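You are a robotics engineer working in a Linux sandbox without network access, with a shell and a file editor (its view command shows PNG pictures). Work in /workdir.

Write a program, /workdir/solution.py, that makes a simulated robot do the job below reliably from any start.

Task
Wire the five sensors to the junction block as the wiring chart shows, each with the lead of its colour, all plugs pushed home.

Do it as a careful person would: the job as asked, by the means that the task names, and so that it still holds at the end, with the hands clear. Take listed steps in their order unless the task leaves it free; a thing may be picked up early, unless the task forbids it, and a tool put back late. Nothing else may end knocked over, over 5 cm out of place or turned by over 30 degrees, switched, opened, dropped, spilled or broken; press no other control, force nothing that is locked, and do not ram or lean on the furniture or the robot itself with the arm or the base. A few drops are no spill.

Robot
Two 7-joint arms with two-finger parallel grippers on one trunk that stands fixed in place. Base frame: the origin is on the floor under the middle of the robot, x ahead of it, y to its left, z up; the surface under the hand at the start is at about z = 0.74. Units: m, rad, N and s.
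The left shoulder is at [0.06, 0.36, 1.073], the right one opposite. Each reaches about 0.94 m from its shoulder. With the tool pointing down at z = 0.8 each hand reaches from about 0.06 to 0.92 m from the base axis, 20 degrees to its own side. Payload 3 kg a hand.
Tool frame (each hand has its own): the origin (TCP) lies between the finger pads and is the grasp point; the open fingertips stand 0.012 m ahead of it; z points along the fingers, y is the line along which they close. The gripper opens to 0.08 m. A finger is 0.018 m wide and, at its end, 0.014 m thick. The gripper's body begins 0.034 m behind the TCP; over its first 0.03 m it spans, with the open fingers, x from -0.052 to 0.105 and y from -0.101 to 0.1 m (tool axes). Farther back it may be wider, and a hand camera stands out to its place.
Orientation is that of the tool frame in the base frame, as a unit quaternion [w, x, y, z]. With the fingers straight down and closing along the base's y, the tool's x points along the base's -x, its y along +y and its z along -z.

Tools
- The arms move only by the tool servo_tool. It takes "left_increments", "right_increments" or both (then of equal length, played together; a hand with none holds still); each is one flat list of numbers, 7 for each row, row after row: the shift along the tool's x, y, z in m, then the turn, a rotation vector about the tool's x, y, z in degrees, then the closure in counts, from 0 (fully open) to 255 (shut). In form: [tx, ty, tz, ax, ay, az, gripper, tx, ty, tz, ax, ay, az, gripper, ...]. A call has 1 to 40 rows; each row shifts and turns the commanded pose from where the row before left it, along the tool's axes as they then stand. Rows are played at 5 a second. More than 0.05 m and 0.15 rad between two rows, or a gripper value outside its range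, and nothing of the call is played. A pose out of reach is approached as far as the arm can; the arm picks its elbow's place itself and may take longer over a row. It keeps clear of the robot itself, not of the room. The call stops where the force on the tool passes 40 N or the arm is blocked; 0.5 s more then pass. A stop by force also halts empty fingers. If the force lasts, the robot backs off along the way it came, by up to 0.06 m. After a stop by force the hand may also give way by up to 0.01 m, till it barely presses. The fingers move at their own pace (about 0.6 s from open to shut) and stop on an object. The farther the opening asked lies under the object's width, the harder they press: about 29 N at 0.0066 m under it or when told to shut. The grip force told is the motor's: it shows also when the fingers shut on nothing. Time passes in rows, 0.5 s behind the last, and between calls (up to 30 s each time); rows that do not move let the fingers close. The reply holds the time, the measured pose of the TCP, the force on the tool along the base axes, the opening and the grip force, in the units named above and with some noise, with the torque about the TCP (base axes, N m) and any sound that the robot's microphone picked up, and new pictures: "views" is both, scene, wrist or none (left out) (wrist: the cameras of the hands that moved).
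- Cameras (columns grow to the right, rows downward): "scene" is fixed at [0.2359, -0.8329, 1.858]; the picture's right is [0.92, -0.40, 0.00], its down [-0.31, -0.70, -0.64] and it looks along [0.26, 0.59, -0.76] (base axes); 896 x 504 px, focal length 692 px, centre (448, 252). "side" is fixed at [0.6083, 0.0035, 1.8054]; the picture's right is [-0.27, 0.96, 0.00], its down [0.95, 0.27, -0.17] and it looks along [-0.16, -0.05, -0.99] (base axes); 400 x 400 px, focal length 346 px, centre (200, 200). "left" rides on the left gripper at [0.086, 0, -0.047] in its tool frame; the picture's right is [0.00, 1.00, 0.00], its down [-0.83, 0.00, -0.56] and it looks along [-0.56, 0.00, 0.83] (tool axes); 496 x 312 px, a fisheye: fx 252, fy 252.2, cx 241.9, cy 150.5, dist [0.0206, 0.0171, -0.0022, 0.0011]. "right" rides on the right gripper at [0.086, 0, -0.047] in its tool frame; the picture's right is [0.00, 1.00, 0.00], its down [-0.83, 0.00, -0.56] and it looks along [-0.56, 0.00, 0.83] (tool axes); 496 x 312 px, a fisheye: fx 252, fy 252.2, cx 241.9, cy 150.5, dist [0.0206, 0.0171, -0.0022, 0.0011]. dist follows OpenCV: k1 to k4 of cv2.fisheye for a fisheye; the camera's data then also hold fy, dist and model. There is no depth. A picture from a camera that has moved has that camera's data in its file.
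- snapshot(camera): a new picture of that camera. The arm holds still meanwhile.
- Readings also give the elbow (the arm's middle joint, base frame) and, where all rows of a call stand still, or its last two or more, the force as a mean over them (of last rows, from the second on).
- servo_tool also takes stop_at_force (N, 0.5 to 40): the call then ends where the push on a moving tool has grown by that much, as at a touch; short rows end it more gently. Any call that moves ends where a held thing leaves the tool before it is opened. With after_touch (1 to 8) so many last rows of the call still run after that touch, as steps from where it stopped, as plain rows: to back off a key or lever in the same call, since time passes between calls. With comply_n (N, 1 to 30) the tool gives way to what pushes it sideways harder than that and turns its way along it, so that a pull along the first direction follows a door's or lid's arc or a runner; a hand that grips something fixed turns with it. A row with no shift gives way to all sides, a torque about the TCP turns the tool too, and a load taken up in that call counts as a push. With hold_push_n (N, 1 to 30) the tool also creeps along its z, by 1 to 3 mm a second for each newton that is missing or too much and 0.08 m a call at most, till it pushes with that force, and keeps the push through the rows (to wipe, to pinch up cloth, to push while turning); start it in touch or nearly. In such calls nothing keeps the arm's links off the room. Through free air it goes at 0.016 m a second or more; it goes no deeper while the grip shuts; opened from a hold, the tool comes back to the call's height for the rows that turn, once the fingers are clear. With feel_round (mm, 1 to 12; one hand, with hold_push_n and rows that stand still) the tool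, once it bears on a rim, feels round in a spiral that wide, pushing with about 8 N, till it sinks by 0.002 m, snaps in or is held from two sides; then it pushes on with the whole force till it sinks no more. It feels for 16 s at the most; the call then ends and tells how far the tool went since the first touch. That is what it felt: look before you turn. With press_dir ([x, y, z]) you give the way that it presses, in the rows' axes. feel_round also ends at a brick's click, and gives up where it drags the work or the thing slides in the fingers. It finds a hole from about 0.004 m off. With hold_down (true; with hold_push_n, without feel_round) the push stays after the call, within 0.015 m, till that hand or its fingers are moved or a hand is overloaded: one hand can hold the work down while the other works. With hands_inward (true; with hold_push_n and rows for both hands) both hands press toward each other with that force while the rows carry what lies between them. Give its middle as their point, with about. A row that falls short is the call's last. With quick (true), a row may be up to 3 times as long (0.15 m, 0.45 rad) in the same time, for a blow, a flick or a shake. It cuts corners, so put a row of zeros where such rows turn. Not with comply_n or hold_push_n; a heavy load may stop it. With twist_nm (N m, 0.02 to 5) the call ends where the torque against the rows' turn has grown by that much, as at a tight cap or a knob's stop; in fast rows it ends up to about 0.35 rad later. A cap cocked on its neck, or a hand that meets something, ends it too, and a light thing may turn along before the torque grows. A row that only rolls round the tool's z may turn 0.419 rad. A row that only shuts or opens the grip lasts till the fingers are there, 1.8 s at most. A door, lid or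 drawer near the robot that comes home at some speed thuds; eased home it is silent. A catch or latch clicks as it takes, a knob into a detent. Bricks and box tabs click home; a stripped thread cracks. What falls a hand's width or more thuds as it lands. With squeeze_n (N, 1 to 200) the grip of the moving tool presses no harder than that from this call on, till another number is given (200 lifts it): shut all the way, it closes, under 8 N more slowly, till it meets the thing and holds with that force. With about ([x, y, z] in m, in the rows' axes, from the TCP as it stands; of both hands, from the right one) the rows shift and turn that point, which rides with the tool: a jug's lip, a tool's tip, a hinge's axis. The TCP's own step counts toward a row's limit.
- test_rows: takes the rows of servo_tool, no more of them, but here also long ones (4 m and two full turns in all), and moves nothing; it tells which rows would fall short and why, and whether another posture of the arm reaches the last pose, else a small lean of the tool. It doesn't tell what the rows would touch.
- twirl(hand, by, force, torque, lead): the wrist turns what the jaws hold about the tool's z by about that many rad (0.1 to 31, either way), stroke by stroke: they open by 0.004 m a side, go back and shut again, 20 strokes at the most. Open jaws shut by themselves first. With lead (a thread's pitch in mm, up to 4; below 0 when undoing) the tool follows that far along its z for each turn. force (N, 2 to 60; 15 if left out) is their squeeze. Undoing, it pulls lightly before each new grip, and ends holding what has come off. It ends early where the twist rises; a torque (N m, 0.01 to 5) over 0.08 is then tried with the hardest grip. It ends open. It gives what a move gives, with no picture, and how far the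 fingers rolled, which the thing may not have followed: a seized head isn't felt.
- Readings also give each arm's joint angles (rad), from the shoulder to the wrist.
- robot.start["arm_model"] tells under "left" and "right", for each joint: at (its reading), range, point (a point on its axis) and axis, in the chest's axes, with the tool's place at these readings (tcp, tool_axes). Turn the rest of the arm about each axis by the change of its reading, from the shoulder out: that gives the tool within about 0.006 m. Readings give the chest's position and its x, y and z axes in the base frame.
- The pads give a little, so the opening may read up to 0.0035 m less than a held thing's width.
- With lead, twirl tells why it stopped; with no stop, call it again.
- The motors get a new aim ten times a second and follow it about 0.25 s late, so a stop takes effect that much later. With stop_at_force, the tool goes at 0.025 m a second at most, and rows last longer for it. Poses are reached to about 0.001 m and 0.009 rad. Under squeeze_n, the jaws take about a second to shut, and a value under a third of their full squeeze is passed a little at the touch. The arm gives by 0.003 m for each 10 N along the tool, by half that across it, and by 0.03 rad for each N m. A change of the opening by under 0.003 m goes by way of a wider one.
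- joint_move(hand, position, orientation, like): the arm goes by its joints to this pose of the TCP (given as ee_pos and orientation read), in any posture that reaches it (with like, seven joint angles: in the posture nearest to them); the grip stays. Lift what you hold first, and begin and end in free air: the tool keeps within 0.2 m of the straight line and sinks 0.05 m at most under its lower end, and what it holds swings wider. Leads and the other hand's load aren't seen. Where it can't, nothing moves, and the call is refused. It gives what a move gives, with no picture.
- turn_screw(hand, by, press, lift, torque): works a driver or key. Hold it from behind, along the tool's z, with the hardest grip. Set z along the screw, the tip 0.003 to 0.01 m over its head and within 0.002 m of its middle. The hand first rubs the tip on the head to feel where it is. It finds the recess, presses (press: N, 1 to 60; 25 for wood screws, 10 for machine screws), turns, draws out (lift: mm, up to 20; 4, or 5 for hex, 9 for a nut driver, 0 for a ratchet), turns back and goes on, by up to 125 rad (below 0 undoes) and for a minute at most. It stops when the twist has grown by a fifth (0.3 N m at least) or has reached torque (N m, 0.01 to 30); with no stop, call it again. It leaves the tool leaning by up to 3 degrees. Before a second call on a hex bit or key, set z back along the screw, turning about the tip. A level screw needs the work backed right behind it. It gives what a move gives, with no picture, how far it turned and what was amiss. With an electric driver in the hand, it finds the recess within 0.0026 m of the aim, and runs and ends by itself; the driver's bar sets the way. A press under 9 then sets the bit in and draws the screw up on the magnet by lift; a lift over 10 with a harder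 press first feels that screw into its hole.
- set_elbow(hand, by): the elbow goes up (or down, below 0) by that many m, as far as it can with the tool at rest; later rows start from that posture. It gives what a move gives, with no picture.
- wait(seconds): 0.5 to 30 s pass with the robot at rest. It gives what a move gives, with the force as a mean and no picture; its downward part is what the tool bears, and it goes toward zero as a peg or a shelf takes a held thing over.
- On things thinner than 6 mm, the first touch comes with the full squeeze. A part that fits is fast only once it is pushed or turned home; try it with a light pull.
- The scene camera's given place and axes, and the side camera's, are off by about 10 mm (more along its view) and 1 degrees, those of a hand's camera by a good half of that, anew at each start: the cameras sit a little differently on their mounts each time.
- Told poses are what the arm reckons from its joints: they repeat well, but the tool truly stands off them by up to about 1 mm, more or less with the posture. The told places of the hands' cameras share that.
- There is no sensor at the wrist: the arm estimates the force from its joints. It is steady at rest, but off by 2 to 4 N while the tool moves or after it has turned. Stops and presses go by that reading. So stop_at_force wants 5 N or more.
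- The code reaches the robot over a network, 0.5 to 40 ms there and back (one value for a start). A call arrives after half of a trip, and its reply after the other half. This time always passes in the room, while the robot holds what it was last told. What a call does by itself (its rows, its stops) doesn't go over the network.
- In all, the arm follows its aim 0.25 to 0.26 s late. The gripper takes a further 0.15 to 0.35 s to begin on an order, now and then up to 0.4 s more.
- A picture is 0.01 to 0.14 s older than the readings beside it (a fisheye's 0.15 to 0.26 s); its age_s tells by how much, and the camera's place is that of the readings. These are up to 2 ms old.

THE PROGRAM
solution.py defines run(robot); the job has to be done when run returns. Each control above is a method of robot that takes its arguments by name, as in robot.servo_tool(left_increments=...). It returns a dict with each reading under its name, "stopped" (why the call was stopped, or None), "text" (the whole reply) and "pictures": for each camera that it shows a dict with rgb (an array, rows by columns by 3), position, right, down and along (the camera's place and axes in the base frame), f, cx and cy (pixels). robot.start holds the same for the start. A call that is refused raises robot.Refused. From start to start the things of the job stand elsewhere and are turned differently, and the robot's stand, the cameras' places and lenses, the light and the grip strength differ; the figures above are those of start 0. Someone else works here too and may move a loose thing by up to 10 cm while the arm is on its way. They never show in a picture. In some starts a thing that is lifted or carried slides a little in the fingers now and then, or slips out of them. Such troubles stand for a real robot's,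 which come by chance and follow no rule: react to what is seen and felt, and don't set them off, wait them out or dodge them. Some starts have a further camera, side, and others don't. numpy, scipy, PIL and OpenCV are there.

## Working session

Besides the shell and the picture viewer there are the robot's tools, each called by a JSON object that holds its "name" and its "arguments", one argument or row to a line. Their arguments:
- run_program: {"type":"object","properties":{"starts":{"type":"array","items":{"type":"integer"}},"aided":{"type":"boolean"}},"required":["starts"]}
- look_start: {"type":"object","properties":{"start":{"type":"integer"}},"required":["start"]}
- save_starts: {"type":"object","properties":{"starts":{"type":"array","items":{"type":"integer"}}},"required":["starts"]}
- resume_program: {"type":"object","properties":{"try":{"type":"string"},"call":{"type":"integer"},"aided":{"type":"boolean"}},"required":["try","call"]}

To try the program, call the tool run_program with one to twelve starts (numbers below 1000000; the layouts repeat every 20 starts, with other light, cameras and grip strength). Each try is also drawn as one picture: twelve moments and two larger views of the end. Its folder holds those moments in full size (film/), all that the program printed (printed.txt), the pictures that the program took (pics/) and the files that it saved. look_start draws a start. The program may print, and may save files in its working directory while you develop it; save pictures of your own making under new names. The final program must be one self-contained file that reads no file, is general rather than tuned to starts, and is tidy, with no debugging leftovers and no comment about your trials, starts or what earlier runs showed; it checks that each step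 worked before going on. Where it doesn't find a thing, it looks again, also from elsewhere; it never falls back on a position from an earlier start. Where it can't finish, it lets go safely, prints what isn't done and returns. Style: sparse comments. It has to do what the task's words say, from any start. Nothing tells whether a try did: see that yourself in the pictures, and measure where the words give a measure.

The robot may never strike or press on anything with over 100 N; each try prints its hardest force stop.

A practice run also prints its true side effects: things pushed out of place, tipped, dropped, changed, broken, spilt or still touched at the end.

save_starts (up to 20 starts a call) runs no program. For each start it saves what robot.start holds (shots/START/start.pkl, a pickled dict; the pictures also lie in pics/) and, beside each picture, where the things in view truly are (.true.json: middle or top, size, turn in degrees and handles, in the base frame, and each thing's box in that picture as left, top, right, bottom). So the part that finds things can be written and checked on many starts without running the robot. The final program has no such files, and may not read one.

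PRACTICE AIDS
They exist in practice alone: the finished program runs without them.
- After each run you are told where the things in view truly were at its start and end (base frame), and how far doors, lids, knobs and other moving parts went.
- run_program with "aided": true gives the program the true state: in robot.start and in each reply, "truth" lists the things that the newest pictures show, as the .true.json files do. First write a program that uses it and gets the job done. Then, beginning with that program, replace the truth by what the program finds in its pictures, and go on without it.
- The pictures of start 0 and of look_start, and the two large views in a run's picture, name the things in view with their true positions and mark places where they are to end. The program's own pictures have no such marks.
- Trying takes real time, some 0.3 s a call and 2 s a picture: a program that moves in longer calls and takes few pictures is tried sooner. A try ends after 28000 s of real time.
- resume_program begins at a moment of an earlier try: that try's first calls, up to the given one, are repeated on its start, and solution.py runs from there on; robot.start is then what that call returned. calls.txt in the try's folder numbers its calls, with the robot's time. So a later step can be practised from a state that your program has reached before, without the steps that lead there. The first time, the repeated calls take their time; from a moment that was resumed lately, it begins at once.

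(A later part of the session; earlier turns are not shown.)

```bash
cd /workdir/dev && cat parts/p4.py parts/p5.py parts/p6.py
```

```text
# ---------------------------------------------------------------- arms

OPEN, LOOSE = 0.08, 0.026
SWING_ROWS = 6


class Drive:
    """Plays the rows of one arm or both, and keeps the newest readings."""

    def __init__(self, robot):
        self.robot, self.reading = robot, dict(robot.start)
        self.popped = False

    def heard(self, sound):
        return sound in self.reading['text']

    def play(self, rows, **options):
        """Returns why the rows were stopped, if they were."""
        for first in range(0, max(map(len, rows.values())), 40):
            increments = {f'{arm.hand}_increments': np.ravel(its[first:first + 40]).tolist()
                          for arm, its in rows.items()}
            try:
                self.reading.update(self.robot.servo_tool(**increments, **options))
            except self.robot.Refused as why:
                self.reading.update(stopped=f'refused: {why}', text='')
            self.popped |= self.heard('pop')
            if self.reading['stopped'] or 'out of reach' in self.reading['text']:
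                return self.reading['stopped'] or 'an arm fell short'
        return None

    def move(self, ways, speed=0.2, rest=0, calm=False, **options):
        """Take arms through equally many poses each. A calm move doesn't set a hanging lead swinging."""
        paths = {arm: way_through([arm.pose, *poses], 40) for arm, poses in ways.items()}
        steps = np.array([arm.rows(path) for arm, path in paths.items()])
        shares = np.maximum(length(steps[..., :3]) / (0.2 * speed), length(steps[..., 3:6]) / 8).max(0)
        marks = np.r_[0, np.cumsum(shares + 1e-7)]
        beat = next(pace(n) for n in itertools.count(1) if pace(n).sum() >= marks[-1])
        beat = np.r_[0, np.convolve(beat, np.ones(SWING_ROWS if calm else 1)), [0] * rest]
        ticks = np.cumsum(beat) / beat.sum() * marks[-1]
        return self.play({arm: arm.rows(np.stack([np.interp(ticks, marks, column) for column in path.T], 1))
                          for arm, path in paths.items()}, **options)


def pace(count):
    """Relative lengths of so many rows, short at both ends."""
    rows = np.arange(count) + 0.5
    return np.minimum(np.minimum(rows, count - rows) / 2.0, 1.0)


class Arm:
    def __init__(self, drive, hand):
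        robot = drive.robot
        self.robot, self.drive, self.hand, self.reading = robot, drive, hand, drive.reading
        self.side = 1 if hand == 'left' else -1
        model = robot.start['arm_model'][hand]
        chest, turn = np.array(robot.start['chest position']), np.array(robot.start['chest axes'])
        self.zero, self.limits = np.array(model['at']), np.array(model['range']).T
        self.pivots = np.array(model['point'] + [model['tcp']]) @ turn + chest
        self.hinges = unit(np.array(model['axis']) @ turn)
        self.tool = (np.array(model['tool_axes']) @ turn).T
        self.mount = np.zeros(9)
        self.closure = 0
        self.hold = None
        self.rest = np.array([0.55, 0.68 * self.side, 1.05, 180, 0, 0])

    def read(self, name):
        return np.array(self.reading[f'{self.hand}_{name}'], float)

    @property
    def gap(self):
        return float(self.read('finger_gap'))

    @property
    def has_plug(self):
        return 0.0105 < self.gap < 0.0145

    @property
    def pose(self):
        position = self.read('ee_pos') + self.mount[6:]
        angles = angles_of(Rotation.from_quat(np.roll(self.read('orientation'), -1)).as_matrix())
        wound = 180 + bearing(position - self.pivots[0]) + self.side * np.degrees(self.read('joint angles')[6])
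        return np.r_[position, wound + wrap(angles[0] - wound), angles[1:]]

    def unwound(self, poses):
        """The same poses, with headings counted so that they lie in the wrist's range."""
        poses = np.array(poses, float)
        middle = 180 + bearing(poses[..., :3] - self.pivots[0]) + self.side * np.degrees(self.limits[:, 6].mean())
        poses[..., 3] = middle + wrap(poses[..., 3] - middle)
        return poses

    def chain(self, joints):
        """Points on the joints' axes (the TCP last), those axes, and the tool's axes."""
        turn = np.broadcast_to(np.eye(3), (len(joints), 3, 3))
        points, hinges = [np.tile(self.pivots[0], (len(joints), 1))], []
        for i in range(7):
            hinges.append(turn @ self.hinges[i])
            turn = turn @ spin(self.hinges[i], joints[:, i] - self.zero[i])
            points.append(points[-1] + turn @ (self.pivots[i + 1] - self.pivots[i]))
        return np.stack(points, 1), np.stack(hinges, 1), turn @ self.tool

    def postures(self, poses):
        """Elbow-up joint angles for poses, and their room to the limits (below 0: out of reach)."""
        poses = np.atleast_2d(poses)
        goal = axes_of(poses)
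        reach = poses[:, :3] - 0.2 * goal[:, :, 2] - self.pivots[0]
        joints = np.tile([0, 0.3, 0, 2.0, 0, 0.9, 0.0], (len(poses), 1))
        joints[:, 0] = -self.side * np.radians(bearing(reach))
        joints[:, 6] = self.side * np.radians(poses[:, 3] - 180 - bearing(reach))
        low, high = self.limits
        for turn in range(45):
            joints = np.clip(joints, low, high)
            points, hinges, axes = self.chain(joints)
            error = np.c_[poses[:, :3] - points[:, 7],
                          0.3 * Rotation.from_matrix(goal @ axes.transpose(0, 2, 1)).as_rotvec()]
            slopes = np.concatenate([np.cross(hinges, points[:, 7:] - points[:, :7]), 0.3 * hinges], 2)
            ease = 0.5 * (np.maximum(low + 0.4 - joints, 0) - np.maximum(joints - high + 0.4, 0))
            ease[:, 2] -= 0.03 * joints[:, 2]
            ease *= turn < 38
            rest = error - np.einsum('nij,ni->nj', slopes, ease)
            pull = np.linalg.solve(slopes.transpose(0, 2, 1) @ slopes + 3e-4 * np.eye(6), rest[..., None])
            change = (slopes @ pull)[..., 0] + ease
            joints = joints + change / np.maximum(1, np.abs(change).max(1, keepdims=True) / 0.3)
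        room = np.c_[joints - low, high - joints, joints[:, 3] - 0.65,
                     np.maximum(joints[:, 5] + 0.1, 0.1)].min(1)
        return joints, np.where(length(error) < 0.002, room, -1.0)

    def rows(self, poses):
        poses = np.asarray(poses)
        axes = axes_of(poses)
        shifts = np.einsum('nji,nj->ni', axes[:-1], np.diff(poses[:, :3], axis=0))
        turns = Rotation.from_matrix(axes[:-1].transpose(0, 2, 1) @ axes[1:]).as_rotvec(degrees=True)
        return np.c_[shifts, turns, np.full(len(shifts), self.closure)]

    def move(self, *poses, **options):
        return self.drive.move({self: poses}, **options)

    def stay(self, rows, **options):
        return self.drive.play({self: [[0] * 6 + [self.closure]] * rows}, **options)

    def raise_elbow(self):
        wanted = self.chain(self.postures(self.pose)[0])[0][0, 3]
        if wanted[2] - self.read('elbow')[2] > 0.025:
            with contextlib.suppress(self.robot.Refused):
                self.reading.update(self.robot.set_elbow(hand=self.hand, by=0.1))

    def straighten(self, tolerance):
        """Bring the elbow back to its usual place; only where there is free air all round."""
        wanted = self.postures(self.pose)[0][0]
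        if np.abs(wanted - self.read('joint angles')).max() > tolerance:
            self.swing(self.pose)

    def swing(self, pose):
        turn = np.roll(Rotation.from_matrix(axes_of(pose)).as_quat(), 1)
        with contextlib.suppress(self.robot.Refused):
            self.reading.update(self.robot.joint_move(
                hand=self.hand, position=(pose[:3] - self.mount[6:]).tolist(), orientation=turn.tolist(),
                like=self.postures(pose)[0][0].tolist()))

    def jaws(self, gap, rows=0):
        """Set the opening, at once or, with no rows to wait, along with the next move."""
        self.closure = round(255 * (1 - gap / OPEN))
        self.stay(rows)

    def look(self):
        picture = self.robot.snapshot(camera=self.hand)['pictures'][self.hand]
        return View(picture, self.hand, self.read('ee_pos'), self.gap, self.mount)


def viewpoint(target, distance, angles):
    """Poses whose hand camera has the target a little above the middle of its picture."""
    sight = CAMERA_AXES @ [0, -0.08, 1.0]
    return pose_with(CAMERA_AT + np.multiply.outer(distance, sight), target, angles)


# ---------------------------------------------------------------- room

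class Solid:
    def __init__(self, origin, axes, boxes):
        self.origin, self.axes, self.boxes = origin, axes, boxes

    def distance(self, points):
        return box_distance((points - self.origin) @ self.axes, self.boxes)

    def edges(self, step):
        """Points along the edges of the boxes' tops."""
        lines = []
        for low, high in self.boxes:
            ring = [[low[0], low[1], high[2]], [high[0], low[1], high[2]], high, [low[0], high[1], high[2]]]
            lines += [line(ring[i - 1], ring[i], step) for i in range(4)]
        return np.concatenate(lines) @ self.axes.T + self.origin


def line(start, end, step):
    return np.linspace(start, end, int(length(np.subtract(end, start)[:3]) / step) + 2)


def distance_to(poses, boxes, points):
    """For each pose, how near these boxes of the tool come to the points."""
    poses = np.atleast_2d(poses)
    span = length(corners(boxes)).max() + 0.06
    points = points[cKDTree(poses[:, :3]).query(points)[0] < span] if len(points) else points
    if not len(points):
        return np.full(len(poses), 0.06)
    parts = np.array_split(poses, len(poses) * len(points) // 100000 + 1)
    return np.concatenate([box_distance((points - p[:, None, :3]) @ axes_of(p), boxes).min(1, initial=0.06)
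                           for p in parts])


def placed(boxes, poses):
    """The corners of the tool's boxes at each pose."""
    return corners(boxes) @ axes_of(poses).transpose(0, 2, 1) + poses[:, None, :3]


class Room:
    """What stands on the bench, for keeping the arms clear of it."""

    def __init__(self, block, rail, chart):
        def stand(fixture, boxes):
            return Solid(fixture.at([0, 0]), spin(UP, np.radians(fixture.place[2])), boxes)
        self.floor, self.heading = block.floor, block.place[2]
        sensors = [box((-0.022, 0.012), (y - 0.014, y + 0.014), (-0.1, 0)) for _, y in rail.layout]
        self.fixtures = [
            stand(block, [box((-0.050, 0.044), (-0.103, 0.103), (-0.1, 0)),
                          box((-0.019, 0.013), (-0.120, 0.120), (-0.1, -0.025))]),
            stand(rail, sensors + [box((-0.021, 0.011), (-0.152, 0.152), (-0.1, -0.028)),
                                   box((0.0, 0.028), (-0.150, 0.150), (-0.1, -0.050))])]
        card = np.stack([toward(chart.place[2] - 90), toward(chart.place[2], -chart.SLOPE),
                         toward(chart.place[2], -chart.SLOPE - 90)], 1)
        width, height = chart.SIZE
        self.card = Solid(chart.at([0, 0])[0], card, [box((-width / 2, width / 2), (0, height), (-0.2, 0))])
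        self.solids = self.fixtures + [self.card, stand(rail, [box((0.33, 1), (-1, 1), (-1, 1))])]
        self.edges = np.concatenate([s.edges(0.005) for s in self.fixtures] + [self.card.edges(0.012)])

    def distance(self, points):
        return np.min([solid.distance(points) for solid in self.solids], 0)

    def vacant(self, points, margin):
        return (self.distance(points) > margin) & (self.card.distance(points) > 0.015)

    def card_clearance(self, poses, boxes):
        points = placed(boxes, poses)
        return np.minimum(self.card.distance(points).min(1), distance_to(poses, boxes, self.card.edges(0.012)))

    def clearance(self, poses, boxes, bench=True):
        poses = np.atleast_2d(poses)
        points = placed(boxes, poses)
        nearest = np.minimum(self.distance(points).min(1), distance_to(poses, boxes, self.edges))
        return np.minimum(nearest, points[..., 2].min(1) - self.floor) if bench else nearest

    def ease(self, arm, poses):
        """Room to the joints' limits; below 0 out of reach, or where the wrist would touch something."""
        joints, room = arm.postures(poses)
        points, hinges, _ = arm.chain(joints)
        elbow, wrist, sideways = points[:, 3], points[:, 5], 0.055 * hinges[:, 5]
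        links = np.stack([wrist + sideways, wrist - sideways, 0.7 * wrist + 0.3 * elbow, elbow], 1)
        free = np.minimum(self.distance(links), links[..., 2] - self.floor).min(1) - 0.06
        return np.minimum(room, 15 * free)


# ---------------------------------------------------------------- plans

PORT, SENSOR = 0, 1
GRIP_TILT, CATCH_PITCH = 44.0, -48.0
DETOUR, HOPELESS = 4.0, 40.0


def shortfall(value, wanted):
    return np.maximum(1 - value / wanted, 0)


def held_plug(tilt=GRIP_TILT, along=0.008, under=0.007):
    """A plug between the pads, in tool axes; unless told otherwise, as it should lie there."""
    axis = toward(0, -tilt)
    return Plug(along * axis + under * np.cross(axis, [0, 1, 0]), axis)


def lies_well(held):
    return held.score > 0.3 and held.axis @ held_plug().axis > 0.95 and held.centre @ np.cross(held.axis, [0, 1, 0]) < 0.015


def drawn_back(pose, back=0.08, up=0.05):
    return shifted(pose, up * UP - back * axes_of(pose)[:, 2])


def lowest(angles, boxes):
    return (axes_of(angles)[..., 2, :] @ corners(boxes).T).min(-1)


class Lead:
    def __init__(self, colour, name, port, sensor):
        self.colour, self.name = colour, name
        self.sockets = (port, sensor)
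        self.seated = [False, False]
        self.plugs, self.cable = [], np.zeros((0, 3))
        self.tries, self.tried = 0, []

    def taken(self):
        return list(itertools.compress(self.sockets, self.seated))

    def headroom(self, points):
        """About how far points are from anywhere that the cable may arch to once it is wired."""
        return (sum(length(points - socket - 0.06 * UP) for socket in self.sockets) + 0.045 - CABLE_LENGTH) / 2

    def seen_in(self, views, room):
        """Its loose plugs, and the points of its cable, as far as these views show them."""
        plugs = [plug for plug in find_plugs(views, self.colour, room) if plug.score > 0.44 and all(
            length(plug.centre - socket - SEAT * UP) > 0.012 for socket in self.taken())] if not all(self.seated) else []
        plugs = [plug for plug in plugs if plug.score > 0.7 * plugs[0].score][:self.seated.count(False)]
        return plugs, find_cable(views, self.colour, room)


class Hold:
    """A hand has a plug, or the cable `slack` from it. It is `ready` if the plug can go into a socket so."""

    def __init__(self, ready=True, slack=0.0):
        self.ready, self.slack = ready, slack
        self.turns = self.uses = 0


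class Grasp:
    """A way to take a plug or a piece of cable off the bench."""

    def __init__(self, arm, pose, gap, cost, piece, hold):
        self.arm, self.pose, self.gap, self.cost = arm, arm.unwound(pose), gap, cost
        self.piece, self.hold = piece, hold


class Clutter:
    """What lies and stands round the thing to be picked up."""

    def __init__(self, room, plugs, cables):
        self.room, self.cables = room, cables
        self.raised = cables[cables[:, 2] > room.floor + 0.015]
        self.plugs = np.reshape([plug.at([-0.016, -0.008, 0.002, 0.012]) for plug in plugs], (-1, 3))

    def poses(self, places, headings, pitches):
        poses = np.c_[places, headings, pitches, 0 * pitches]
        poses[:, 2] = np.maximum(poses[:, 2], self.room.floor + 0.0008 - lowest(poses, finger_boxes(0)))
        return poses

    def cost(self, poses, gap, own):
        """The cost of going down to these poses and closing on nothing but the points `own`."""
        fingers = finger_boxes(gap)
        jaws = fingers + [box((-0.009, 0.009), (-gap / 2, gap / 2), (-0.008, 0.012))]
        cables = self.cables[cKDTree(own).query(self.cables)[0] > 0.0001]
        return (15 * shortfall(self.room.clearance(poses, HAND), 0.006) ** 2
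                + 15 * shortfall(self.room.clearance(poses, fingers, bench=False) + 0.001, 0.002) ** 2
                + 6 * shortfall(distance_to(poses, HAND + jaws, self.plugs) - RADIUS, 0.003)
                + 2 * shortfall(distance_to(poses, HAND, self.raised), 0.005)
                + 4 * shortfall(np.maximum(distance_to(poses, jaws, cables), 0) - CABLE_RADIUS, 0.003) ** 2)


def plug_grasps(clutter, plug, own, arms):
    """For each arm, its best grasps of a plug; the camera is always on the side of the tip."""
    dip = -0.8 * np.degrees(np.arcsin(plug.axis[2]))
    pitches = np.clip([GRIP_TILT - dip, 20, 0, -20, -35], -45, GRIP_TILT)
    alongs = (-0.007, -0.011, -0.003, 0.001, 0.006)
    pitch, skew, along = grid(pitches, (0, -15, 15, -30, 30), alongs).T
    poses = clutter.poses(plug.at(along) + 0.0065 * UP, bearing(plug.axis) + skew, pitch)
    ready = (np.abs(pitch + dip - GRIP_TILT) < 4) & (np.abs(skew) < 20) & (along < 0)
    merit = np.where(ready, 300 * np.abs(along + 0.007), DETOUR + 100 * np.abs(along + 0.003) + np.abs(pitch) / 30)
    grasps = []
    for gap, penalty in ((0.03, np.abs(skew) / 10), (0.021, 0.7 + np.abs(skew))):
        hindrance = (clutter.cost(poses, gap, own) + penalty) * (1 + ready)
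        for arm in arms:
            ease = clutter.room.ease(arm, arm.unwound(poses[::len(alongs)])).repeat(len(alongs))
            cost = hindrance + 12 * shortfall(ease, 0.2) ** 2 + merit
            grasps += [Grasp(arm, poses[i], gap, cost[i], plug, Hold(ready[i])) for i in np.argsort(cost)[:20]]
    return grasps


def scatter(cable, piece):
    """How far the points round a piece of cable stray from a single strand."""
    near = cable[length((cable - piece.centre)[:, :2]) < 0.022] - piece.centre
    along, aside = np.vander(near @ piece.axis, 3), near @ unit(np.cross(UP, piece.axis))
    return np.std(aside - along @ np.linalg.lstsq(along, aside, rcond=None)[0])


def cable_grasps(clutter, lead, arms):
    """Grasps of the cable near a loose plug or, with none in sight, far from the end that is known."""
    if not len(lead.cable):
        return []
    ends = [plug.at(TAIL) for plug in lead.plugs] + [socket + 0.05 * UP for socket in lead.taken()]
    points, end, reach = trace(lead.cable, ends)
    penalty = np.where(end < len(lead.plugs), reach, 1) if lead.plugs else reach.max(initial=0) - reach
    slack = penalty + 0.06 * (not lead.plugs)
    grasps = []
    for i in np.flatnonzero((penalty < 0.16) & (reach > (0.012 if lead.plugs else 0.09))):
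        near = lead.cable[length(lead.cable - points[i]) < 0.011]
        piece = Plug(near.mean(0), np.linalg.svd(near - near.mean(0))[2][0])
        about = length(points - points[i]) < 0.025
        piece.axis *= -1 if (points[about] - points[i]) @ piece.axis @ (slack[about] - slack[i]) > 0 else 1
        own = lead.cable[cKDTree(piece.at(np.linspace(-0.016, 0.016, 9))).query(lead.cable)[0] < 0.008]
        skew, pitch = grid((0, -20, 20), (0, 25, -25)).T
        poses = clutter.poses(piece.at(0 * skew) + 0.005 * UP, bearing(piece.axis) + skew, pitch)
        hindrance = (clutter.cost(poses, 0.018, own) + 60 * penalty[i] + 8 * piece.axis[2] ** 2
                     + 10 * min(scatter(lead.cable, piece) / 0.003, 1) ** 2 + np.abs(pitch) / 30 + np.abs(skew) / 10)
        grasps += [Grasp(arm, pose, 0.018, DETOUR + 1 + cost, piece, Hold(False, slack[i] - TAIL))
                   for arm in arms for pose, cost in zip(poses, hindrance)]
    for arm in arms if grasps else ():
        its = [grasp for grasp in grasps if grasp.arm is arm]
        for grasp, ease in zip(its, clutter.room.ease(arm, np.array([grasp.pose for grasp in its]))):
            grasp.cost += 12 * shortfall(ease, 0.2) ** 2
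    return grasps


def catching_pose(room, arm, plug):
    """The pose in which to take a hanging plug, and its cost.

    The back of the hand must stay clear of the cable, so a slanting plug is taken from the side.
    """
    held, turns = held_plug(), np.arange(-10, 116, 5.0)
    headings = 180 - turns * arm.side
    slant = np.degrees(np.arcsin(toward(headings) @ plug.axis))
    pitches = CATCH_PITCH + np.minimum(slant + 6, 0)
    rolls = np.degrees(np.arctan2(toward(headings + 90) @ plug.axis, -plug.axis[2]))
    poses = arm.unwound(pose_with(held.centre, plug.centre + 0.002 * toward(headings), np.c_[headings, pitches, rolls]))
    cost = (np.maximum(slant / 5 + 0.4, 0) ** 2 + ((pitches - CATCH_PITCH) / 10) ** 2 + ((turns - 70) / 60) ** 2
            + 4 * shortfall(room.ease(arm, poses), 0.25) ** 2)
    return poses[np.argmin(cost)], cost.min()


class Insertion:
    """The headings with which an arm can stand a held plug in a socket, and what each costs."""
    TURNS = np.arange(-110, 111, 5.0)

    def __init__(self, room, arm, held, socket, end):
        pitch = np.degrees(np.arctan2(held.axis[2], held.axis[0])) - 90
        angles = grid(self.TURNS + room.heading + 180, [pitch], [0])
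        self.poses = arm.unwound(pose_with(held.centre, socket + SEAT * UP, angles))
        # At a sensor the hand leans to its own side, away from the other hand and from the cables.
        self.base = (10 * shortfall(room.ease(arm, self.poses), 0.3) ** 2
                     + 20 * shortfall(room.clearance(self.poses, HAND), 0.012) ** 2
                     + 20 * shortfall(room.card_clearance(self.poses, HAND), 0.025) ** 2
                     + 30 * shortfall(room.clearance(self.poses, finger_boxes(0.014)), 0.001)
                     + ((self.TURNS + (10, 65)[end] * arm.side) / (50, 30)[end]) ** 2)

    def crowding(self, socket):
        """The cost that a plug in another socket adds to each heading."""
        boxes = HAND + finger_boxes(LOOSE)
        plug = distance_to(self.poses, boxes, socket + np.outer([0.015, 0.03, 0.035], UP)) - RADIUS
        cable = [distance_to(self.poses, boxes, socket[None] + height * UP) for height in (0.05, 0.065, 0.08)]
        return 20 * shortfall(plug, 0.005) ** 2 + np.array([1.5, 0.7, 0.3]) @ shortfall(np.array(cable), 0.015)


# ---------------------------------------------------------------- the job
```

```bash
cd /workdir/dev && cat parts/p1.py parts/p3.py
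```

```text
"""Wire five sensors to a junction block as the wiring chart shows.

One hand picks a lead off the bench and lets it hang, and the other one catches the
hanging plug. Once both plugs lie well between the fingers, one hand pushes its plug
into the sensor and the other one into the port.
"""
import contextlib
import itertools
import time

import cv2
import numpy as np
from scipy.optimize import least_squares, linear_sum_assignment
from scipy.sparse.csgraph import dijkstra
from scipy.spatial import cKDTree
from scipy.spatial.transform import Rotation

UP = np.array([0.0, 0.0, 1.0])
BENCH_Z = 0.74

# The hand camera in tool axes: its place, and its right, down and along as columns.
CAMERA_AT = np.array([0.086, 0.0, -0.047])
CAMERA_AXES = np.array([[0, 1, 0], [-0.827, 0, -0.5622], [-0.5622, 0, 0.827]]).T


class Setback(Exception):
    """A step didn't work; the scene has to be looked at anew."""


def worked(step, *arguments):
    try:
        step(*arguments)
        return True
    except Setback as why:
        print(f'Setback: {why}')
        return False


# ---------------------------------------------------------------- geometry

def unit(v):
    v = np.asarray(v, float)
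    return v / (np.linalg.norm(v, axis=-1, keepdims=True) + 1e-12)


def length(v):
    return np.linalg.norm(v, axis=-1)


def wrap(degrees):
    return (degrees + 180.0) % 360.0 - 180.0


def bearing(v):
    return np.degrees(np.arctan2(v[..., 1], v[..., 0]))


def toward(heading, dip=0.0):
    h, d = np.broadcast_arrays(np.radians(heading), np.radians(dip))
    return np.stack([np.cos(h) * np.cos(d), np.sin(h) * np.cos(d), -np.sin(d)], -1)


def grid(*ranges):
    return np.stack(np.meshgrid(*ranges, indexing='ij'), -1).reshape(-1, len(ranges)).astype(float)


def spin(axis, angle):
    """Rotation matrices about one axis for any array of angles (rad)."""
    k = np.cross(np.eye(3), axis)
    angle = np.asarray(angle)[..., None, None]
    return np.eye(3) + np.sin(angle) * k + (1 - np.cos(angle)) * (k @ k)


def axes_of(pose):
    """Tool axes of poses [x, y, z, heading, pitch, roll].

    The heading is where the camera side faces; a positive pitch raises that side.
    """
    h, p, r = np.moveaxis(np.radians(np.asarray(pose, float)[..., -3:]), -1, 0)
    return spin(UP, h) @ spin([1, 0, 0], r) @ spin([0, -1, 0], p) @ np.diag([1.0, -1.0, -1.0])


def angles_of(axes):
    turn = Rotation.from_matrix(axes @ np.diag([1.0, -1.0, -1.0]))
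    return turn.as_euler('ZXY', degrees=True)[..., [0, 2, 1]] * [1, -1, 1]


def pose_with(tool_point, place, angles):
    """Poses with these angles that bring a point of the tool to a place."""
    angles = np.asarray(angles, float)
    position = place - (axes_of(angles) @ np.asarray(tool_point)[..., None])[..., 0]
    return np.concatenate([position, np.broadcast_to(angles, position.shape)], -1)


def shifted(pose, by):
    return pose + np.r_[by, 0, 0, 0]


def at_height(pose, z):
    return np.r_[pose[:2], z, pose[3:]]


def raised(pose, z):
    return at_height(pose, max(z, pose[2]))


def way_through(poses, count):
    """So many poses on each leg of a way; the wrist keeps to a straight line while the hand turns."""
    def counted(rows, sign):
        lean = (rows[:, 4] + 1j * rows[:, 5]) * np.exp(sign * 1j * np.radians(rows[:, 3]))
        return np.c_[rows[:, :4], lean.real, lean.imag]
    stops = counted(np.array(poses, float), 1)
    legs = [np.linspace(a, b, count, endpoint=False) for a, b in zip(stops, stops[1:])]
    return counted(np.concatenate(legs + [stops[-1:]]), -1)


def climb(score, start, steps, rounds=5):
    """Pattern search for the maximum of a score that takes many points at once."""
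    steps = np.array(steps, float)
    moves = grid(*[(0, -1, 1)] * len(steps))
    moves = moves[np.abs(moves).sum(1) <= 2]
    at = np.array(start, float)
    for _ in range(rounds):
        for _ in range(12):
            values = score(at + moves * steps)
            best = np.argmax(values)
            at = at + moves[best] * steps
            if best == 0:
                break
        steps /= 2
    return at, values[best]


def peaks(points, values, spacing, count):
    """So many points with the highest values, no two within this spacing of each other."""
    found = []
    for _ in range(count):
        found.append(points[np.argmax(values)])
        values = np.where(length((points - found[-1]) / spacing) < 1, -np.inf, values)
    return found


def box(x, y, z):
    return np.array([sorted(x), sorted(y), sorted(z)], float).T


def corners(boxes):
    return np.concatenate([grid(*b.T) for b in boxes])


def finger_boxes(gap):
    g = gap / 2
    shapes = [(0.009, 0.0, 0.0145, -0.008, 0.012), (0.010, 0.004, 0.021, -0.018, -0.008),
              (0.011, 0.004, 0.027, -0.036, -0.018)]
    return [box((-w, w), (side * (g + a), side * (g + b)), (back, front))
            for w, a, b, back, front in shapes for side in (-1, 1)]


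PALM = box((-0.020, 0.020), (-0.102, 0.102), (-0.110, -0.034))
HAND = [PALM,
        box((-0.030, 0.030), (-0.070, 0.070), (-0.110, -0.060)),
        box((-0.052, -0.020), (-0.019, 0.019), (-0.084, -0.044)),
        box((0.020, 0.080), (-0.006, 0.006), (-0.092, -0.066)),
        box((0.080, 0.096), (-0.013, 0.013), (-0.080, -0.050)),
        box((0.074, 0.107), (-0.013, 0.013), (-0.074, -0.061)),
        box((-0.045, 0.045), (-0.075, 0.075), (-0.160, -0.105)),
        box((-0.045, 0.045), (-0.045, 0.045), (-0.290, -0.160))]


def box_distance(points, boxes):
    """Signed distance of points from the nearest of some boxes."""
    nearest = np.full(points.shape[:-1], np.inf)
    x, y, z = (np.ascontiguousarray(points[..., i]) for i in range(3))
    for low, high in boxes:
        a, b, c = (np.maximum(lo - v, v - hi) for v, lo, hi in zip((x, y, z), low, high))
        outside = np.sqrt(np.maximum(a, 0) ** 2 + np.maximum(b, 0) ** 2 + np.maximum(c, 0) ** 2)
        nearest = np.minimum(nearest, outside + np.minimum(np.maximum(np.maximum(a, b), c), 0))
    return nearest


# ---------------------------------------------------------------- pictures

class View:
    """A picture of a hand camera. A mount holds the camera's shift and turn, then the arm's offset."""

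    def __init__(self, picture, hand, told_position, gap, mount):
        self.hand = hand
        self.rgb = np.asarray(picture['rgb'], np.float32)
        self.grey = self.rgb.mean(2)
        self.focal = np.array([picture['f'], picture.get('fy', picture['f'])])
        self.centre = np.array([picture['cx'], picture['cy']])
        self.dist = np.array(picture['dist'], float)
        self.told_axes = Rotation.from_matrix(
            np.stack([picture[k] for k in ('right', 'down', 'along')], 1)).as_matrix()
        tool_axes = self.told_axes @ CAMERA_AXES.T
        self.told_position = told_position + tool_axes @ CAMERA_AT
        self.remount(mount)
        self.clear = np.ones(self.grey.shape, np.float32)
        self.hide(finger_boxes(gap), told_position + mount[6:], tool_axes, 5)
        self.layers = {}

    def remount(self, mount):
        self.position = self.told_position + self.told_axes @ mount[:3] + mount[6:]
        self.axes = self.told_axes @ Rotation.from_rotvec(mount[3:6]).as_matrix()

    def refer_to(self, pose):
        """From now on, points are given in the axes of a tool that had this pose."""
        self.position, self.axes = (self.position - pose[:3]) @ axes_of(pose), axes_of(pose).T @ self.axes

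    def hide(self, boxes, position, axes, border):
        for b in boxes:
            hull = cv2.convexHull(np.round(self.project(corners([b]) @ axes.T + position)).astype(np.int32))
            cv2.fillConvexPoly(self.clear, hull, 0)
            cv2.polylines(self.clear, [hull], True, 0, border)

    def _stretch(self, angle):
        a, k = angle * angle, self.dist
        return 1 + a * (k[0] + a * (k[1] + a * (k[2] + a * k[3])))

    def project(self, points):
        local = (points - self.position) @ self.axes
        off = np.hypot(local[..., 0], local[..., 1]) + 1e-12
        angle = np.arctan2(off, local[..., 2])
        return self.centre + self.focal * local[..., :2] * (angle * self._stretch(angle) / off)[..., None]

    def rays(self, pixels):
        flat = (np.asarray(pixels, float) - self.centre) / self.focal
        angle = radius = length(flat)
        for _ in range(6):
            angle = radius / self._stretch(angle)
        local = np.concatenate([unit(flat) * np.sin(angle)[..., None], np.cos(angle)[..., None]], -1)
        return local @ self.axes.T

    def sample(self, image, points):
        """An image's values at points of the room; zero outside the picture."""
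        pixels = np.clip(self.project(points), -9, 9999).reshape(-1, 2).astype(np.float32)
        count = len(pixels)
        pixels = np.resize(pixels, (count // 1024 + 1, 1024, 2))
        values = cv2.remap(image, pixels, None, cv2.INTER_LINEAR)
        return values.reshape(-1, *image.shape[2:])[:count].reshape(points.shape[:-1] + image.shape[2:])

    def patch(self, image, middle, across, down, half, step):
        """A flat rectangle of the room as an upright picture."""
        u, v = (np.arange(-round(h / step), round(h / step) + 1) * step for h in half)
        return self.sample(image, middle + u[None, :, None] * across + v[:, None, None] * down)


# ---------------------------------------------------------------- leads

# A plug along its axis, from its middle: cone, coloured body, metal collar and pin.
TAIL, SHOULDER, COLLAR, SEAT, TIP = -0.025, -0.015, 0.0072, 0.016, 0.025
RADIUS, COLLAR_RADIUS, PIN_RADIUS, CABLE_RADIUS = 0.007, 0.0063, 0.0025, 0.002
CABLE_LENGTH = 0.355


def mirrored(rows):
    rows = np.array(rows, float)
    return np.r_[rows, rows * [1, -1, 1, 1, -1, 1]]


# Outline points: along, aside, toward the camera, the same as seen from the front, and the outward normal.
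PAINTED = mirrored([(s, RADIUS, 0, 0, 1, 0) for s in np.linspace(-0.013, 0.005, 7)]
                   + [(s, np.interp(s, (TAIL, SHOULDER), (0.0026, 0.0052)), 0, 0, 1, 0)
                      for s in (-0.024, -0.021, -0.018)]
                   + [(COLLAR, RADIUS * np.sin(a), RADIUS * np.cos(a), 0, 0, 1) for a in (0.15, 0.5, 0.85)]
                   + [(SHOULDER, 0.0062, 0, 0.0032, 0, -1)] * 2)
METAL = mirrored([(s, COLLAR_RADIUS, 0, 0, 1, 0) for s in (0.0105, 0.0125, 0.0145)]
                 + [(s, PIN_RADIUS, 0, 0, 1, 0) for s in (0.020, 0.022, 0.024)]
                 + [(SEAT, 0.0047, 0, -0.0045, 0, 1), (TIP, 0.001, 0, -0.002, 0, 1)] * 2)
OUTLINE = np.r_[PAINTED, METAL]
# Along the axis: the colour goes on behind the plug, but not before it.
ENDS = np.array([-0.032, -0.027, -0.022, 0.017, 0.023, 0.029])


def chroma(rgb):
    return rgb @ np.float32([[0.707, 0.408], [-0.707, 0.408], [0, -0.816]]) / (rgb.mean(-1, keepdims=True) + 0.03)


def paint(view, inks):
    """Give a view one layer for each ink: how much of a pixel it fills, the shade, and what isn't hidden."""
    bench = grid(np.arange(0.42, 0.8, 0.02), np.arange(-0.56, 0.57, 0.02), [BENCH_Z])
    bench = view.sample(view.rgb, bench)[view.sample(view.clear, bench) > 0.9]
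    rgb = view.rgb / np.median(bench if len(bench) > 20 else view.rgb.reshape(-1, 3), 0)
    shade = -np.log(rgb.mean(2) + 0.05)
    tint = chroma(cv2.GaussianBlur(rgb, (0, 0), 0.6))
    view.layers = []
    for ink in chroma(inks):
        if length(ink) < 0.25:
            fill = np.clip(shade, 0, 1.2) * np.clip((0.36 - length(tint)) / 0.14, 0, 1)
        else:
            along, across = tint @ ink / (ink @ ink), tint @ [-ink[1], ink[0]] / (ink @ ink)
            fill = np.clip(along / 0.8, 0, 1) * np.clip((0.3 * along + 0.06 - np.abs(across)) / 0.1, 0, 1)
        view.layers.append(np.dstack([fill, shade]).astype(np.float32))
    return view


def outline_score(views, colour, centres, axes, spread, hidden=0.15):
    """How well plugs with these middles and axes fit the views' edges, with `spread` m of slack.

    The share `hidden` of the outline may be out of sight at no loss.
    """
    total = seen = sense = 0
    for view in views:
        layer, sight = view.layers[colour], centres - view.position
        step = np.maximum(length(sight) * 1.7 / view.focal[0], spread)[:, None, None]
        sight = unit(sight)
        aside = unit(np.cross(axes, sight))
        near = np.cross(axes, aside)
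        facing = -np.sign(np.sum(axes * sight, -1, keepdims=True))
        frame = np.stack([axes, aside, near, near * facing], 1)
        rim = centres[:, None] + OUTLINE[:, :4] @ frame
        out = step * (OUTLINE[:, 4:] @ np.stack([aside, np.cross(sight, aside)], 1))
        fill, shade = np.moveaxis(view.sample(layer, rim - out) - view.sample(layer, rim + out), -1, 0)
        edge = np.where(np.arange(len(OUTLINE)) < len(PAINTED), fill, 0.5 * np.tanh(np.abs(shade) / 0.5))
        clear = view.sample(view.clear, rim + out)
        total, seen = total + (edge * clear).sum(1), seen + clear.sum(1)
        sense = sense - view.sample(layer, centres[:, None] + ENDS[:, None] * axes[:, None])[..., 0] @ np.sign(ENDS)
    return total / np.maximum(seen, (1 - hidden) * len(views) * len(OUTLINE)) + 0.03 * sense / len(views)


def cable_score(view, colour, centres, axes):
    """How well short pieces of cable with these middles and axes fit a view."""
    middle = centres[:, None] + np.linspace(-0.008, 0.008, 5)[:, None] * axes[:, None]
    aside = unit(np.cross(axes, centres - view.position))[:, None]
    fills = [view.sample(view.layers[colour], middle + offset * aside)[..., 0].mean(1)
             for offset in (-0.001, 0.001, -0.004, 0.004)]
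    return np.array([0.8, 0.8, -0.4, -0.4]) @ fills


def narrow(view, colour):
    """The parts of a layer that are no wider than two plugs."""
    size = int(0.032 * view.focal[0] / (view.position[2] - BENCH_Z - 0.03)) | 1
    return cv2.morphologyEx(view.layers[colour][..., 0], cv2.MORPH_TOPHAT, np.ones((size, size))) * view.clear


def over_bench(view, pixels, heights):
    """Points on the rays of those pixels that look down at the bench."""
    rays = view.rays(pixels)
    rays = rays[rays[:, 2] < -0.45]
    return view.position + rays[:, None] * ((heights - view.position[2]) / rays[:, 2:])[..., None]


class Plug:
    def __init__(self, centre, axis, score=1.0):
        self.centre, self.axis, self.score = centre, axis, score

    def at(self, along):
        return self.centre + np.multiply.outer(along, self.axis)


def fit_plug(views, colour, start, floor, spreads=(0.002, 0.0)):
    """Refine [x, y, z, heading, dip] of a loose plug."""
    for spread in spreads:
        def score(x):
            axes = toward(x[:, 3], x[:, 4])
            lowest = x[:, 2] - 0.014 * np.abs(axes[:, 2]) - RADIUS * length(axes[:, :2]) - floor
            unlikely = 40 * np.maximum(-0.0007 - lowest, 0) + 0.1 * np.minimum(np.abs(axes[:, 2]), 0.15) + lowest
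            return outline_score(views, colour, x[:, :3], axes, spread) - unlikely
        size = max(spread, 0.0006)
        start, value = climb(score, start, np.array([1, 1, 1, 3000, 3000]) * size, 3)
    return Plug(start[:3], toward(*start[3:]), value)


def find_plugs(views, colour, room):
    """Loose plugs of a colour, the clearest first."""
    spots = []
    for view in views:
        size = RADIUS * view.focal[0] / (view.position[2] - BENCH_Z)
        blobs = cv2.GaussianBlur(narrow(view, colour), (0, 0), 0.7 * size)
        tops = (blobs >= cv2.dilate(blobs, np.ones((int(2 * size) | 1,) * 2))) & (blobs > 0.25)
        pixels = np.argwhere(tops)[np.argsort(-blobs[tops])[:40], ::-1]
        spots.append((blobs, over_bench(view, pixels, room.floor + np.arange(RADIUS, 0.1, 0.003))))
    points = np.concatenate([s[1] for s in spots])
    fill = np.sort([view.sample(blobs, points) for view, (blobs, _) in zip(views, spots)], 0)
    fill = (fill[-2] + fill.mean(0)) / 2 * room.vacant(points, 0.003) - 0.5 * (points[..., 2] - room.floor)
    points, fill = points[np.arange(len(points)), fill.argmax(1)], fill.max(1, initial=0)
    headings, alongs = np.arange(0, 360, 10), (-0.004, 0, 0.003, 0.006)
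    ways = np.r_[grid(headings, (-20, 0, 20, 45), alongs, [0]), grid(headings, [0], alongs, (-RADIUS, RADIUS))]
    axes = toward(ways[:, 0], ways[:, 1])
    offsets = ways[:, 2:3] * axes + ways[:, 3:] * toward(ways[:, 0] + 90)
    plugs, tried = [], []
    for point in points[np.argsort(-fill)[:np.sum(fill > 0.2)]]:
        if len(tried) == 8 or any(length(point - other) < 0.008 for other in tried):
            continue
        tried.append(point)
        starts = np.c_[point + offsets, ways[:, :2]]
        rough = outline_score(views, colour, starts[:, :3], axes, 0.0025)
        best = np.argmax(rough)
        unlike = (axes @ axes[best] < 0) | (length(offsets - offsets[best]) > 0.012)
        plugs += [fit_plug(views, colour, starts[np.argmax(values)], room.floor)
                  for values in (rough, rough * unlike) if values.max() > 0.2]
    plugs = [plug for plug in plugs if room.vacant(plug.at([SHOULDER, COLLAR]), 0.004).all()]
    plugs.sort(key=lambda plug: -plug.score)
    return [plug for i, plug in enumerate(plugs)
            if all(length(plug.at(-0.003) - other.at(-0.003)) > 0.012 for other in plugs[:i])]


def find_cable(views, colour, room):
    """Points of a lead that all views agree on."""
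    found = []
    images = [narrow(view, colour) for view in views]
    for view, image in zip(views, images):
        smooth = cv2.GaussianBlur(image, (0, 0), 1.2)
        ridge = (smooth > 0.35) & (smooth >= np.minimum(*(cv2.dilate(smooth, np.ones(k)) for k in ((1, 3), (3, 1)))))
        points = over_bench(view, np.argwhere(ridge)[:, ::-1], room.floor + np.arange(CABLE_RADIUS, 0.15, 0.003))
        clear = np.array([v.sample(v.clear, points) > 0.9 for v in views])
        fill = np.where(clear, [v.sample(i, points) for v, i in zip(views, images)], 0.5).min(0) * (clear.sum(0) > 1)
        fill = np.minimum(fill, 0.7) - 1.5 * (points[..., 2] - room.floor)
        found.append(points[np.arange(len(points)), fill.argmax(1)][fill.max(1) > 0.33])
    points = np.concatenate(found)
    points = points[room.vacant(points, 0.001)]
    points = points[np.unique(np.round(points / 0.002), axis=0, return_index=True)[1]]
    return points[cKDTree(points).query_ball_point(points, 0.007, return_length=True) > 4]


def trace(cable, ends):
    """Points about a centimetre apart on a cable, the end that each is nearest to along it, and how far."""
    nodes = list(ends)
    for point in cable:
        if not nodes or length(np.subtract(nodes, point)).min() > 0.008:
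            nodes.append(point)
    nodes = np.array(nodes)
    steps = length(nodes[:, None] - nodes)
    weights = np.where(steps < 0.05, steps * np.maximum(steps / 0.018, 1) ** 4, 0)
    cost, before, end = dijkstra(weights, indices=range(len(ends) or 1), min_only=True, return_predecessors=True)
    reach = np.zeros(len(nodes))
    for node in np.argsort(cost):
        reach[node] = reach[before[node]] + steps[node, before[node]] if before[node] >= 0 else 0
    return nodes[reach > 0], end[reach > 0], reach[reach > 0]


def fit_standing(views, colour, socket):
    """How clearly a plug of this colour stands in a socket, and how far above home."""
    rises = np.arange(-0.002, 0.012, 0.0005)
    centres = socket + np.outer(SEAT + rises, UP)
    scores = np.array([outline_score([view], colour, centres, 0 * centres - UP, 0.0015) for view in views])
    scores = scores[np.argsort(-scores.max(1))[:3]].mean(0)
    return scores.max(), rises[scores.argmax()]


def hanging_in(view, colour, near):
    """What in one view looks most like a plug at the end of a cable that hangs near a point."""
    aside = unit(np.cross(UP, near - view.position))
    frame = np.array([aside, UP, unit(near - view.position)])

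    def posed(x):
        return near + x[..., :3] @ frame, unit(x[..., 3:] @ [aside, np.cross(UP, aside)] - UP)

    def score(x, spread=0.0):
        centres, axes = posed(x)
        beyond = centres[:, None] + grid((0.03, 0.036, 0.042), (-0.003, 0.003)) @ np.stack([axes, 0 * axes + aside], 1)
        return (outline_score([view], colour, centres, axes, spread) - 0.1 * length(x[:, 3:]) ** 2
                - 0.25 * view.sample(view.layers[colour], beyond)[..., 0].mean(1))

    starts = grid(np.arange(-0.1, 0.1, 0.004), np.arange(-0.12, 0.15, 0.004), [0], np.arange(-3, 4) * 0.27, [0])
    starts = peaks(starts, score(starts, 0.0025), [0.015, 0.015, np.inf, np.inf, np.inf], 4)
    fits = [climb(score, start, (0.001, 0.001, 0.008, 0.1, 0.2), 3) for start in starts]
    return [Plug(*posed(best), value) for best, value in fits]


def find_dangling(views, colour, near):
    """A plug that hangs near a point, at the middle of its swing; and how wide that swing is."""
    eyes = np.array([view.position for view in views])
    fits = []
    for plugs in itertools.product(*(hanging_in(view, colour, near) for view in views)):
        rays, axes = unit([plug.centre for plug in plugs] - eyes), np.array([plug.axis for plug in plugs])
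        across = np.eye(3) - rays[:, :, None] * rays[:, None]
        centre = np.linalg.solve(across.sum(0), np.einsum('nij,nj->i', across, eyes))
        misses = length(np.cross(centre - eyes, rays))
        normals = unit(np.cross(rays, axes))
        axis = unit(np.linalg.solve(normals.T @ normals + 0.05 * np.eye(3), axes.mean(0)))
        value = np.mean([plug.score for plug in plugs] - (misses / 0.06) ** 2) - length((centre - near) / 0.25) ** 4
        fits.append((Plug(centre, axis, value), misses.max()))
    return max(fits, key=lambda fit: fit[0].score)


def fit_held(views, colour):
    """The plug between the pads, from views that refer to the tool's axes."""
    def in_tool(x):
        axis = np.stack([np.cos(np.radians(x[..., 2])), 0 * x[..., 2], np.sin(np.radians(x[..., 2]))], -1)
        return x[..., :1] * axis + x[..., 1:2] * np.cross(axis, [0, 1, 0]), axis

    def score(x, spread=0.0):
        return outline_score(views, colour, *in_tool(x), spread, hidden=0.4)

    starts = grid(np.arange(-0.02, 0.031, 0.0025), np.arange(-0.012, 0.019, 0.002), np.arange(-40, 140, 6))
    starts = peaks(starts, score(starts, 0.002), [0.004, 0.003, 10], 10)
    best, value = max((climb(score, start, (0.001, 0.001, 3), 4) for start in starts), key=lambda fit: fit[1])
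    return Plug(*in_tool(best), value)
```

```bash
cd /workdir/dev && ls ../runs | tail -5; cat ../runs/021_start11/out.txt | cut -c1-330; cat jj.py show.py fm.py
```

```text
020_start12
020_start13
020_start7
020_start8
021_start11
0 t=0 survey [0 0 0 0] [ 0.5571 -0.1     0.0834] 0.7402423646426025 ['B1 to X5', 'B2 to X1', 'B3 to X7', 'B4 to X2', 'B5 to X4'] [([0.2, 0.4, 0.1]), ([-0.2, -0.4, -0.1])]
18 t=1001 audit y0+ 0.67 0.5 | y1+ 0.64 -0.5 | o0+ 0.66 0.0 | o1+ 0.54 0.5 | g0+ 0.68 -0.5 | g1+ 0.58 1.0 | p0+ 0.60 0.0 | p1+ 0.70 2.0 | b0+ 0.60 0.0 | b1+ 0.62 0.0
18 t=1001 insertion right [245. -30.] 0.9
18 t=1001 insertion left [115. -30.] 0.9
   [22 t=1010] heard: pop | stopped in row 1 (left hand): the force on the tool passed its limit at 40 N (the readings are from after the stop); the commanded pose is now the measured one
from lg import *
log=load(sys.argv[1]); j=job_of(log); want=[tuple(map(int,a.split('-'))) for a in sys.argv[2:]]
for e in log:
    if e['kind']=='call' and e['name']!='snapshot' and any(w[0]<=e['n']<=w[-1] for w in want):
        for a in j.arms.values():
            if a.hand+'_increments' in e['kw'] or e['kw'].get('hand')==a.hand:
                a.reading=e["out"]; p=a.pose; q,r=a.postures(p)
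                print(e['n'],a.hand[0],p[:3].round(3),p[3:].round(),a.read('joint angles').round(1),'own',q[0].round(1),'F',a.read('force').round(),'%.1f'%(a.gap*1000))
from lg import *
run=sys.argv[1]; log=load(run); want=[int(a) for a in sys.argv[2:]]
S={e['n']:e for e in log if e['kind']=='call' and e['name']=='snapshot'}
if not want: print([(n,e['kw']['camera'][:2]) for n,e in S.items()]); sys.exit()
ims=[];lab=[]
for w in want:
    n=max(k for k in S if k<=w); e=S[n]; c=e['kw']['camera']; im=np.asarray(e['out']['pictures'][c]['rgb'])[:,:,::-1].astype(np.uint8)
    if c=='scene':
        p=e['out']['pictures'][c]; cal=[x for x in log if x['kind']=='cal'][0]; d=np.r_[cal['block'][:2],0.82]-p['position']
        u,v=[int(p['f']*(d@p[k])/(d@p['along'])+p[o]) for k,o in (('right','cx'),('down','cy'))]
        im=cv2.resize(cv2.getRectSubPix(np.ascontiguousarray(im),(372,234),(u,v)),(496,312),interpolation=cv2.INTER_CUBIC)
    if c=='side': im=cv2.resize(im,(312,312))
    ims.append(np.ascontiguousarray(im)); lab.append('%d %s t=%.0f'%(n,c,e['last']['time']))
cv2.imwrite('../v/a.png',mont(ims,min(3,len(ims)) if len(ims)!=4 else 2,1.0 if len(ims)>2 else 1.5,lab))
from lg import *
F=sorted(glob.glob(f'/workdir/runs/{sys.argv[1]}/film/*')); I=[int(a) for a in sys.argv[2:]]
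cv2.imwrite('../v/a.png',mont([cv2.imread(F[i])[40:340,170:570].copy() for i in I],3,1.0,[F[i].split('/')[-1] for i in I]))
```

```bash
cd /workdir/dev && python3 jj.py 021_start11 17-26; ls ../runs/021_start11 ../runs/021_start11/film; grep -n "" ../runs/021_start11/calls.txt | tail -12 | cut -c1-260
```

```text
17 l [0.585 0.122 0.95 ] [100. -32.   0.] [-2.1 -0.2  2.4  2.2  1.1  0.7 -1.9] own [ 0.2  0.2  0.1  2.2  0.9  0.6 -1.7] F [-1.  1.  1.] 80.0
19 l [ 0.694 -0.12   0.951] [115. -30.   0.] [-2.  -0.8  2.5  1.4  1.1  0.8 -1.1] own [ 0.5  0.7  0.1  1.5  0.4  0.5 -0.8] F [ 0. -0. -0.] 26.5
20 l [ 0.7   -0.133  0.876] [115. -30.  -0.] [-2.  -1.   2.5  1.3  1.2  0.7 -1.2] own [ 0.5  0.9  0.1  1.4  0.3  0.4 -0.8] F [ 1. -1. -0.] 26.5
21 l [ 0.711 -0.156  0.833] [115. -30.   0.] [-2.1 -1.2  2.4  1.1  1.3  0.8 -1.1] own [ 0.6  1.   0.1  1.2  0.3  0.4 -0.8] F [1. 2. 6.] 26.9
22 l [ 0.711 -0.156  0.833] [115. -30.   0.] [-2.1 -1.2  2.4  1.2  1.3  0.7 -1.2] own [ 0.6  1.   0.2  1.2  0.3  0.4 -0.8] F [-4. -1.  1.] 20.7
23 l [ 0.711 -0.155  0.833] [115. -30.  -0.] [-2.1 -1.2  2.4  1.2  1.3  0.8 -1.2] own [ 0.6  1.   0.1  1.2  0.3  0.4 -0.8] F [-1.  2.  1.] 25.8
24 l [ 0.693 -0.121  0.949] [115. -30.  -0.] [-1.9 -0.9  2.3  1.4  1.2  0.8 -1.2] own [ 0.5  0.7  0.1  1.5  0.4  0.5 -0.8] F [-1. -1. -1.] 25.8
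../runs/021_start11:
calls.txt
film
film.png
log.pkl
out.txt
pics
printed.txt
solution.py

../runs/021_start11/film:
00_0s.png
01_35s.png
02_57s.png
03_118s.png
04_170s.png
05_224s.png
06_327s.png
07_412s.png
08_573s.png
09_794s.png
10_884s.png
11_1013s.png
497:497 995.7 s servo_tool
498:498 995.7 s snapshot
499:499 998.6 s servo_tool
500:500 998.6 s snapshot
501:501 1000.8 s servo_tool
502:502 1000.8 s snapshot
503:503 1004.1 s servo_tool
504:504 1006.0 s servo_tool
505:505 1008.6 s servo_tool
506:506 1009.7 s servo_tool
507:507 1010.6 s servo_tool
508:508 1013.1 s servo_tool
```

```bash
cd /workdir/dev && python3 show.py 021_start11 12 14 16 18 5 7 9 3; cat zz.py; python3 zz.py '020_*' 0.45 | tail -30
```

```text
"""True height of the seated plugs through a try, where it changes."""
from lg import *
for run in sorted(glob.glob('/workdir/runs/'+sys.argv[1])):
    run=run.split('/')[-1]; log=load(run); j=job_of(log); last={}; o=[]
    for e in log:
        if e['kind']=='call':
            for x in e['out'].get('truth') or []:
                if x['name'].endswith('plug'):
                    l=j.leads[NAMES.index(x['name'].split()[0])]
                    for k,s in enumerate(l.sockets):
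                        d=np.array(x['centre'])-s
                        z=(x['centre'][2]-(0.7873,0.8133)[k])*1000
                        if length(d[:2])<0.004 and z<9 and abs(z-last.get((l.name,k),0))>float(sys.argv[2]):
                            last[l.name,k]=z; o.append('%d:%s%d %.1f'%(e['n'],l.name[0],k,z))
    print(run,*o)
020_start10 139:p0 0.7 207:b1 0.7 391:o0 0.7
020_start11 105:p1 0.7 268:p0 0.7 396:p1 2.7 467:y1 0.7
020_start12 163:b0 0.7 261:g0 0.7 320:o1 5.7
020_start13 320:o0 4.7 321:o0 -0.3 392:y0 0.7
020_start7 162:b1 0.7 233:g1 0.7
020_start8
```

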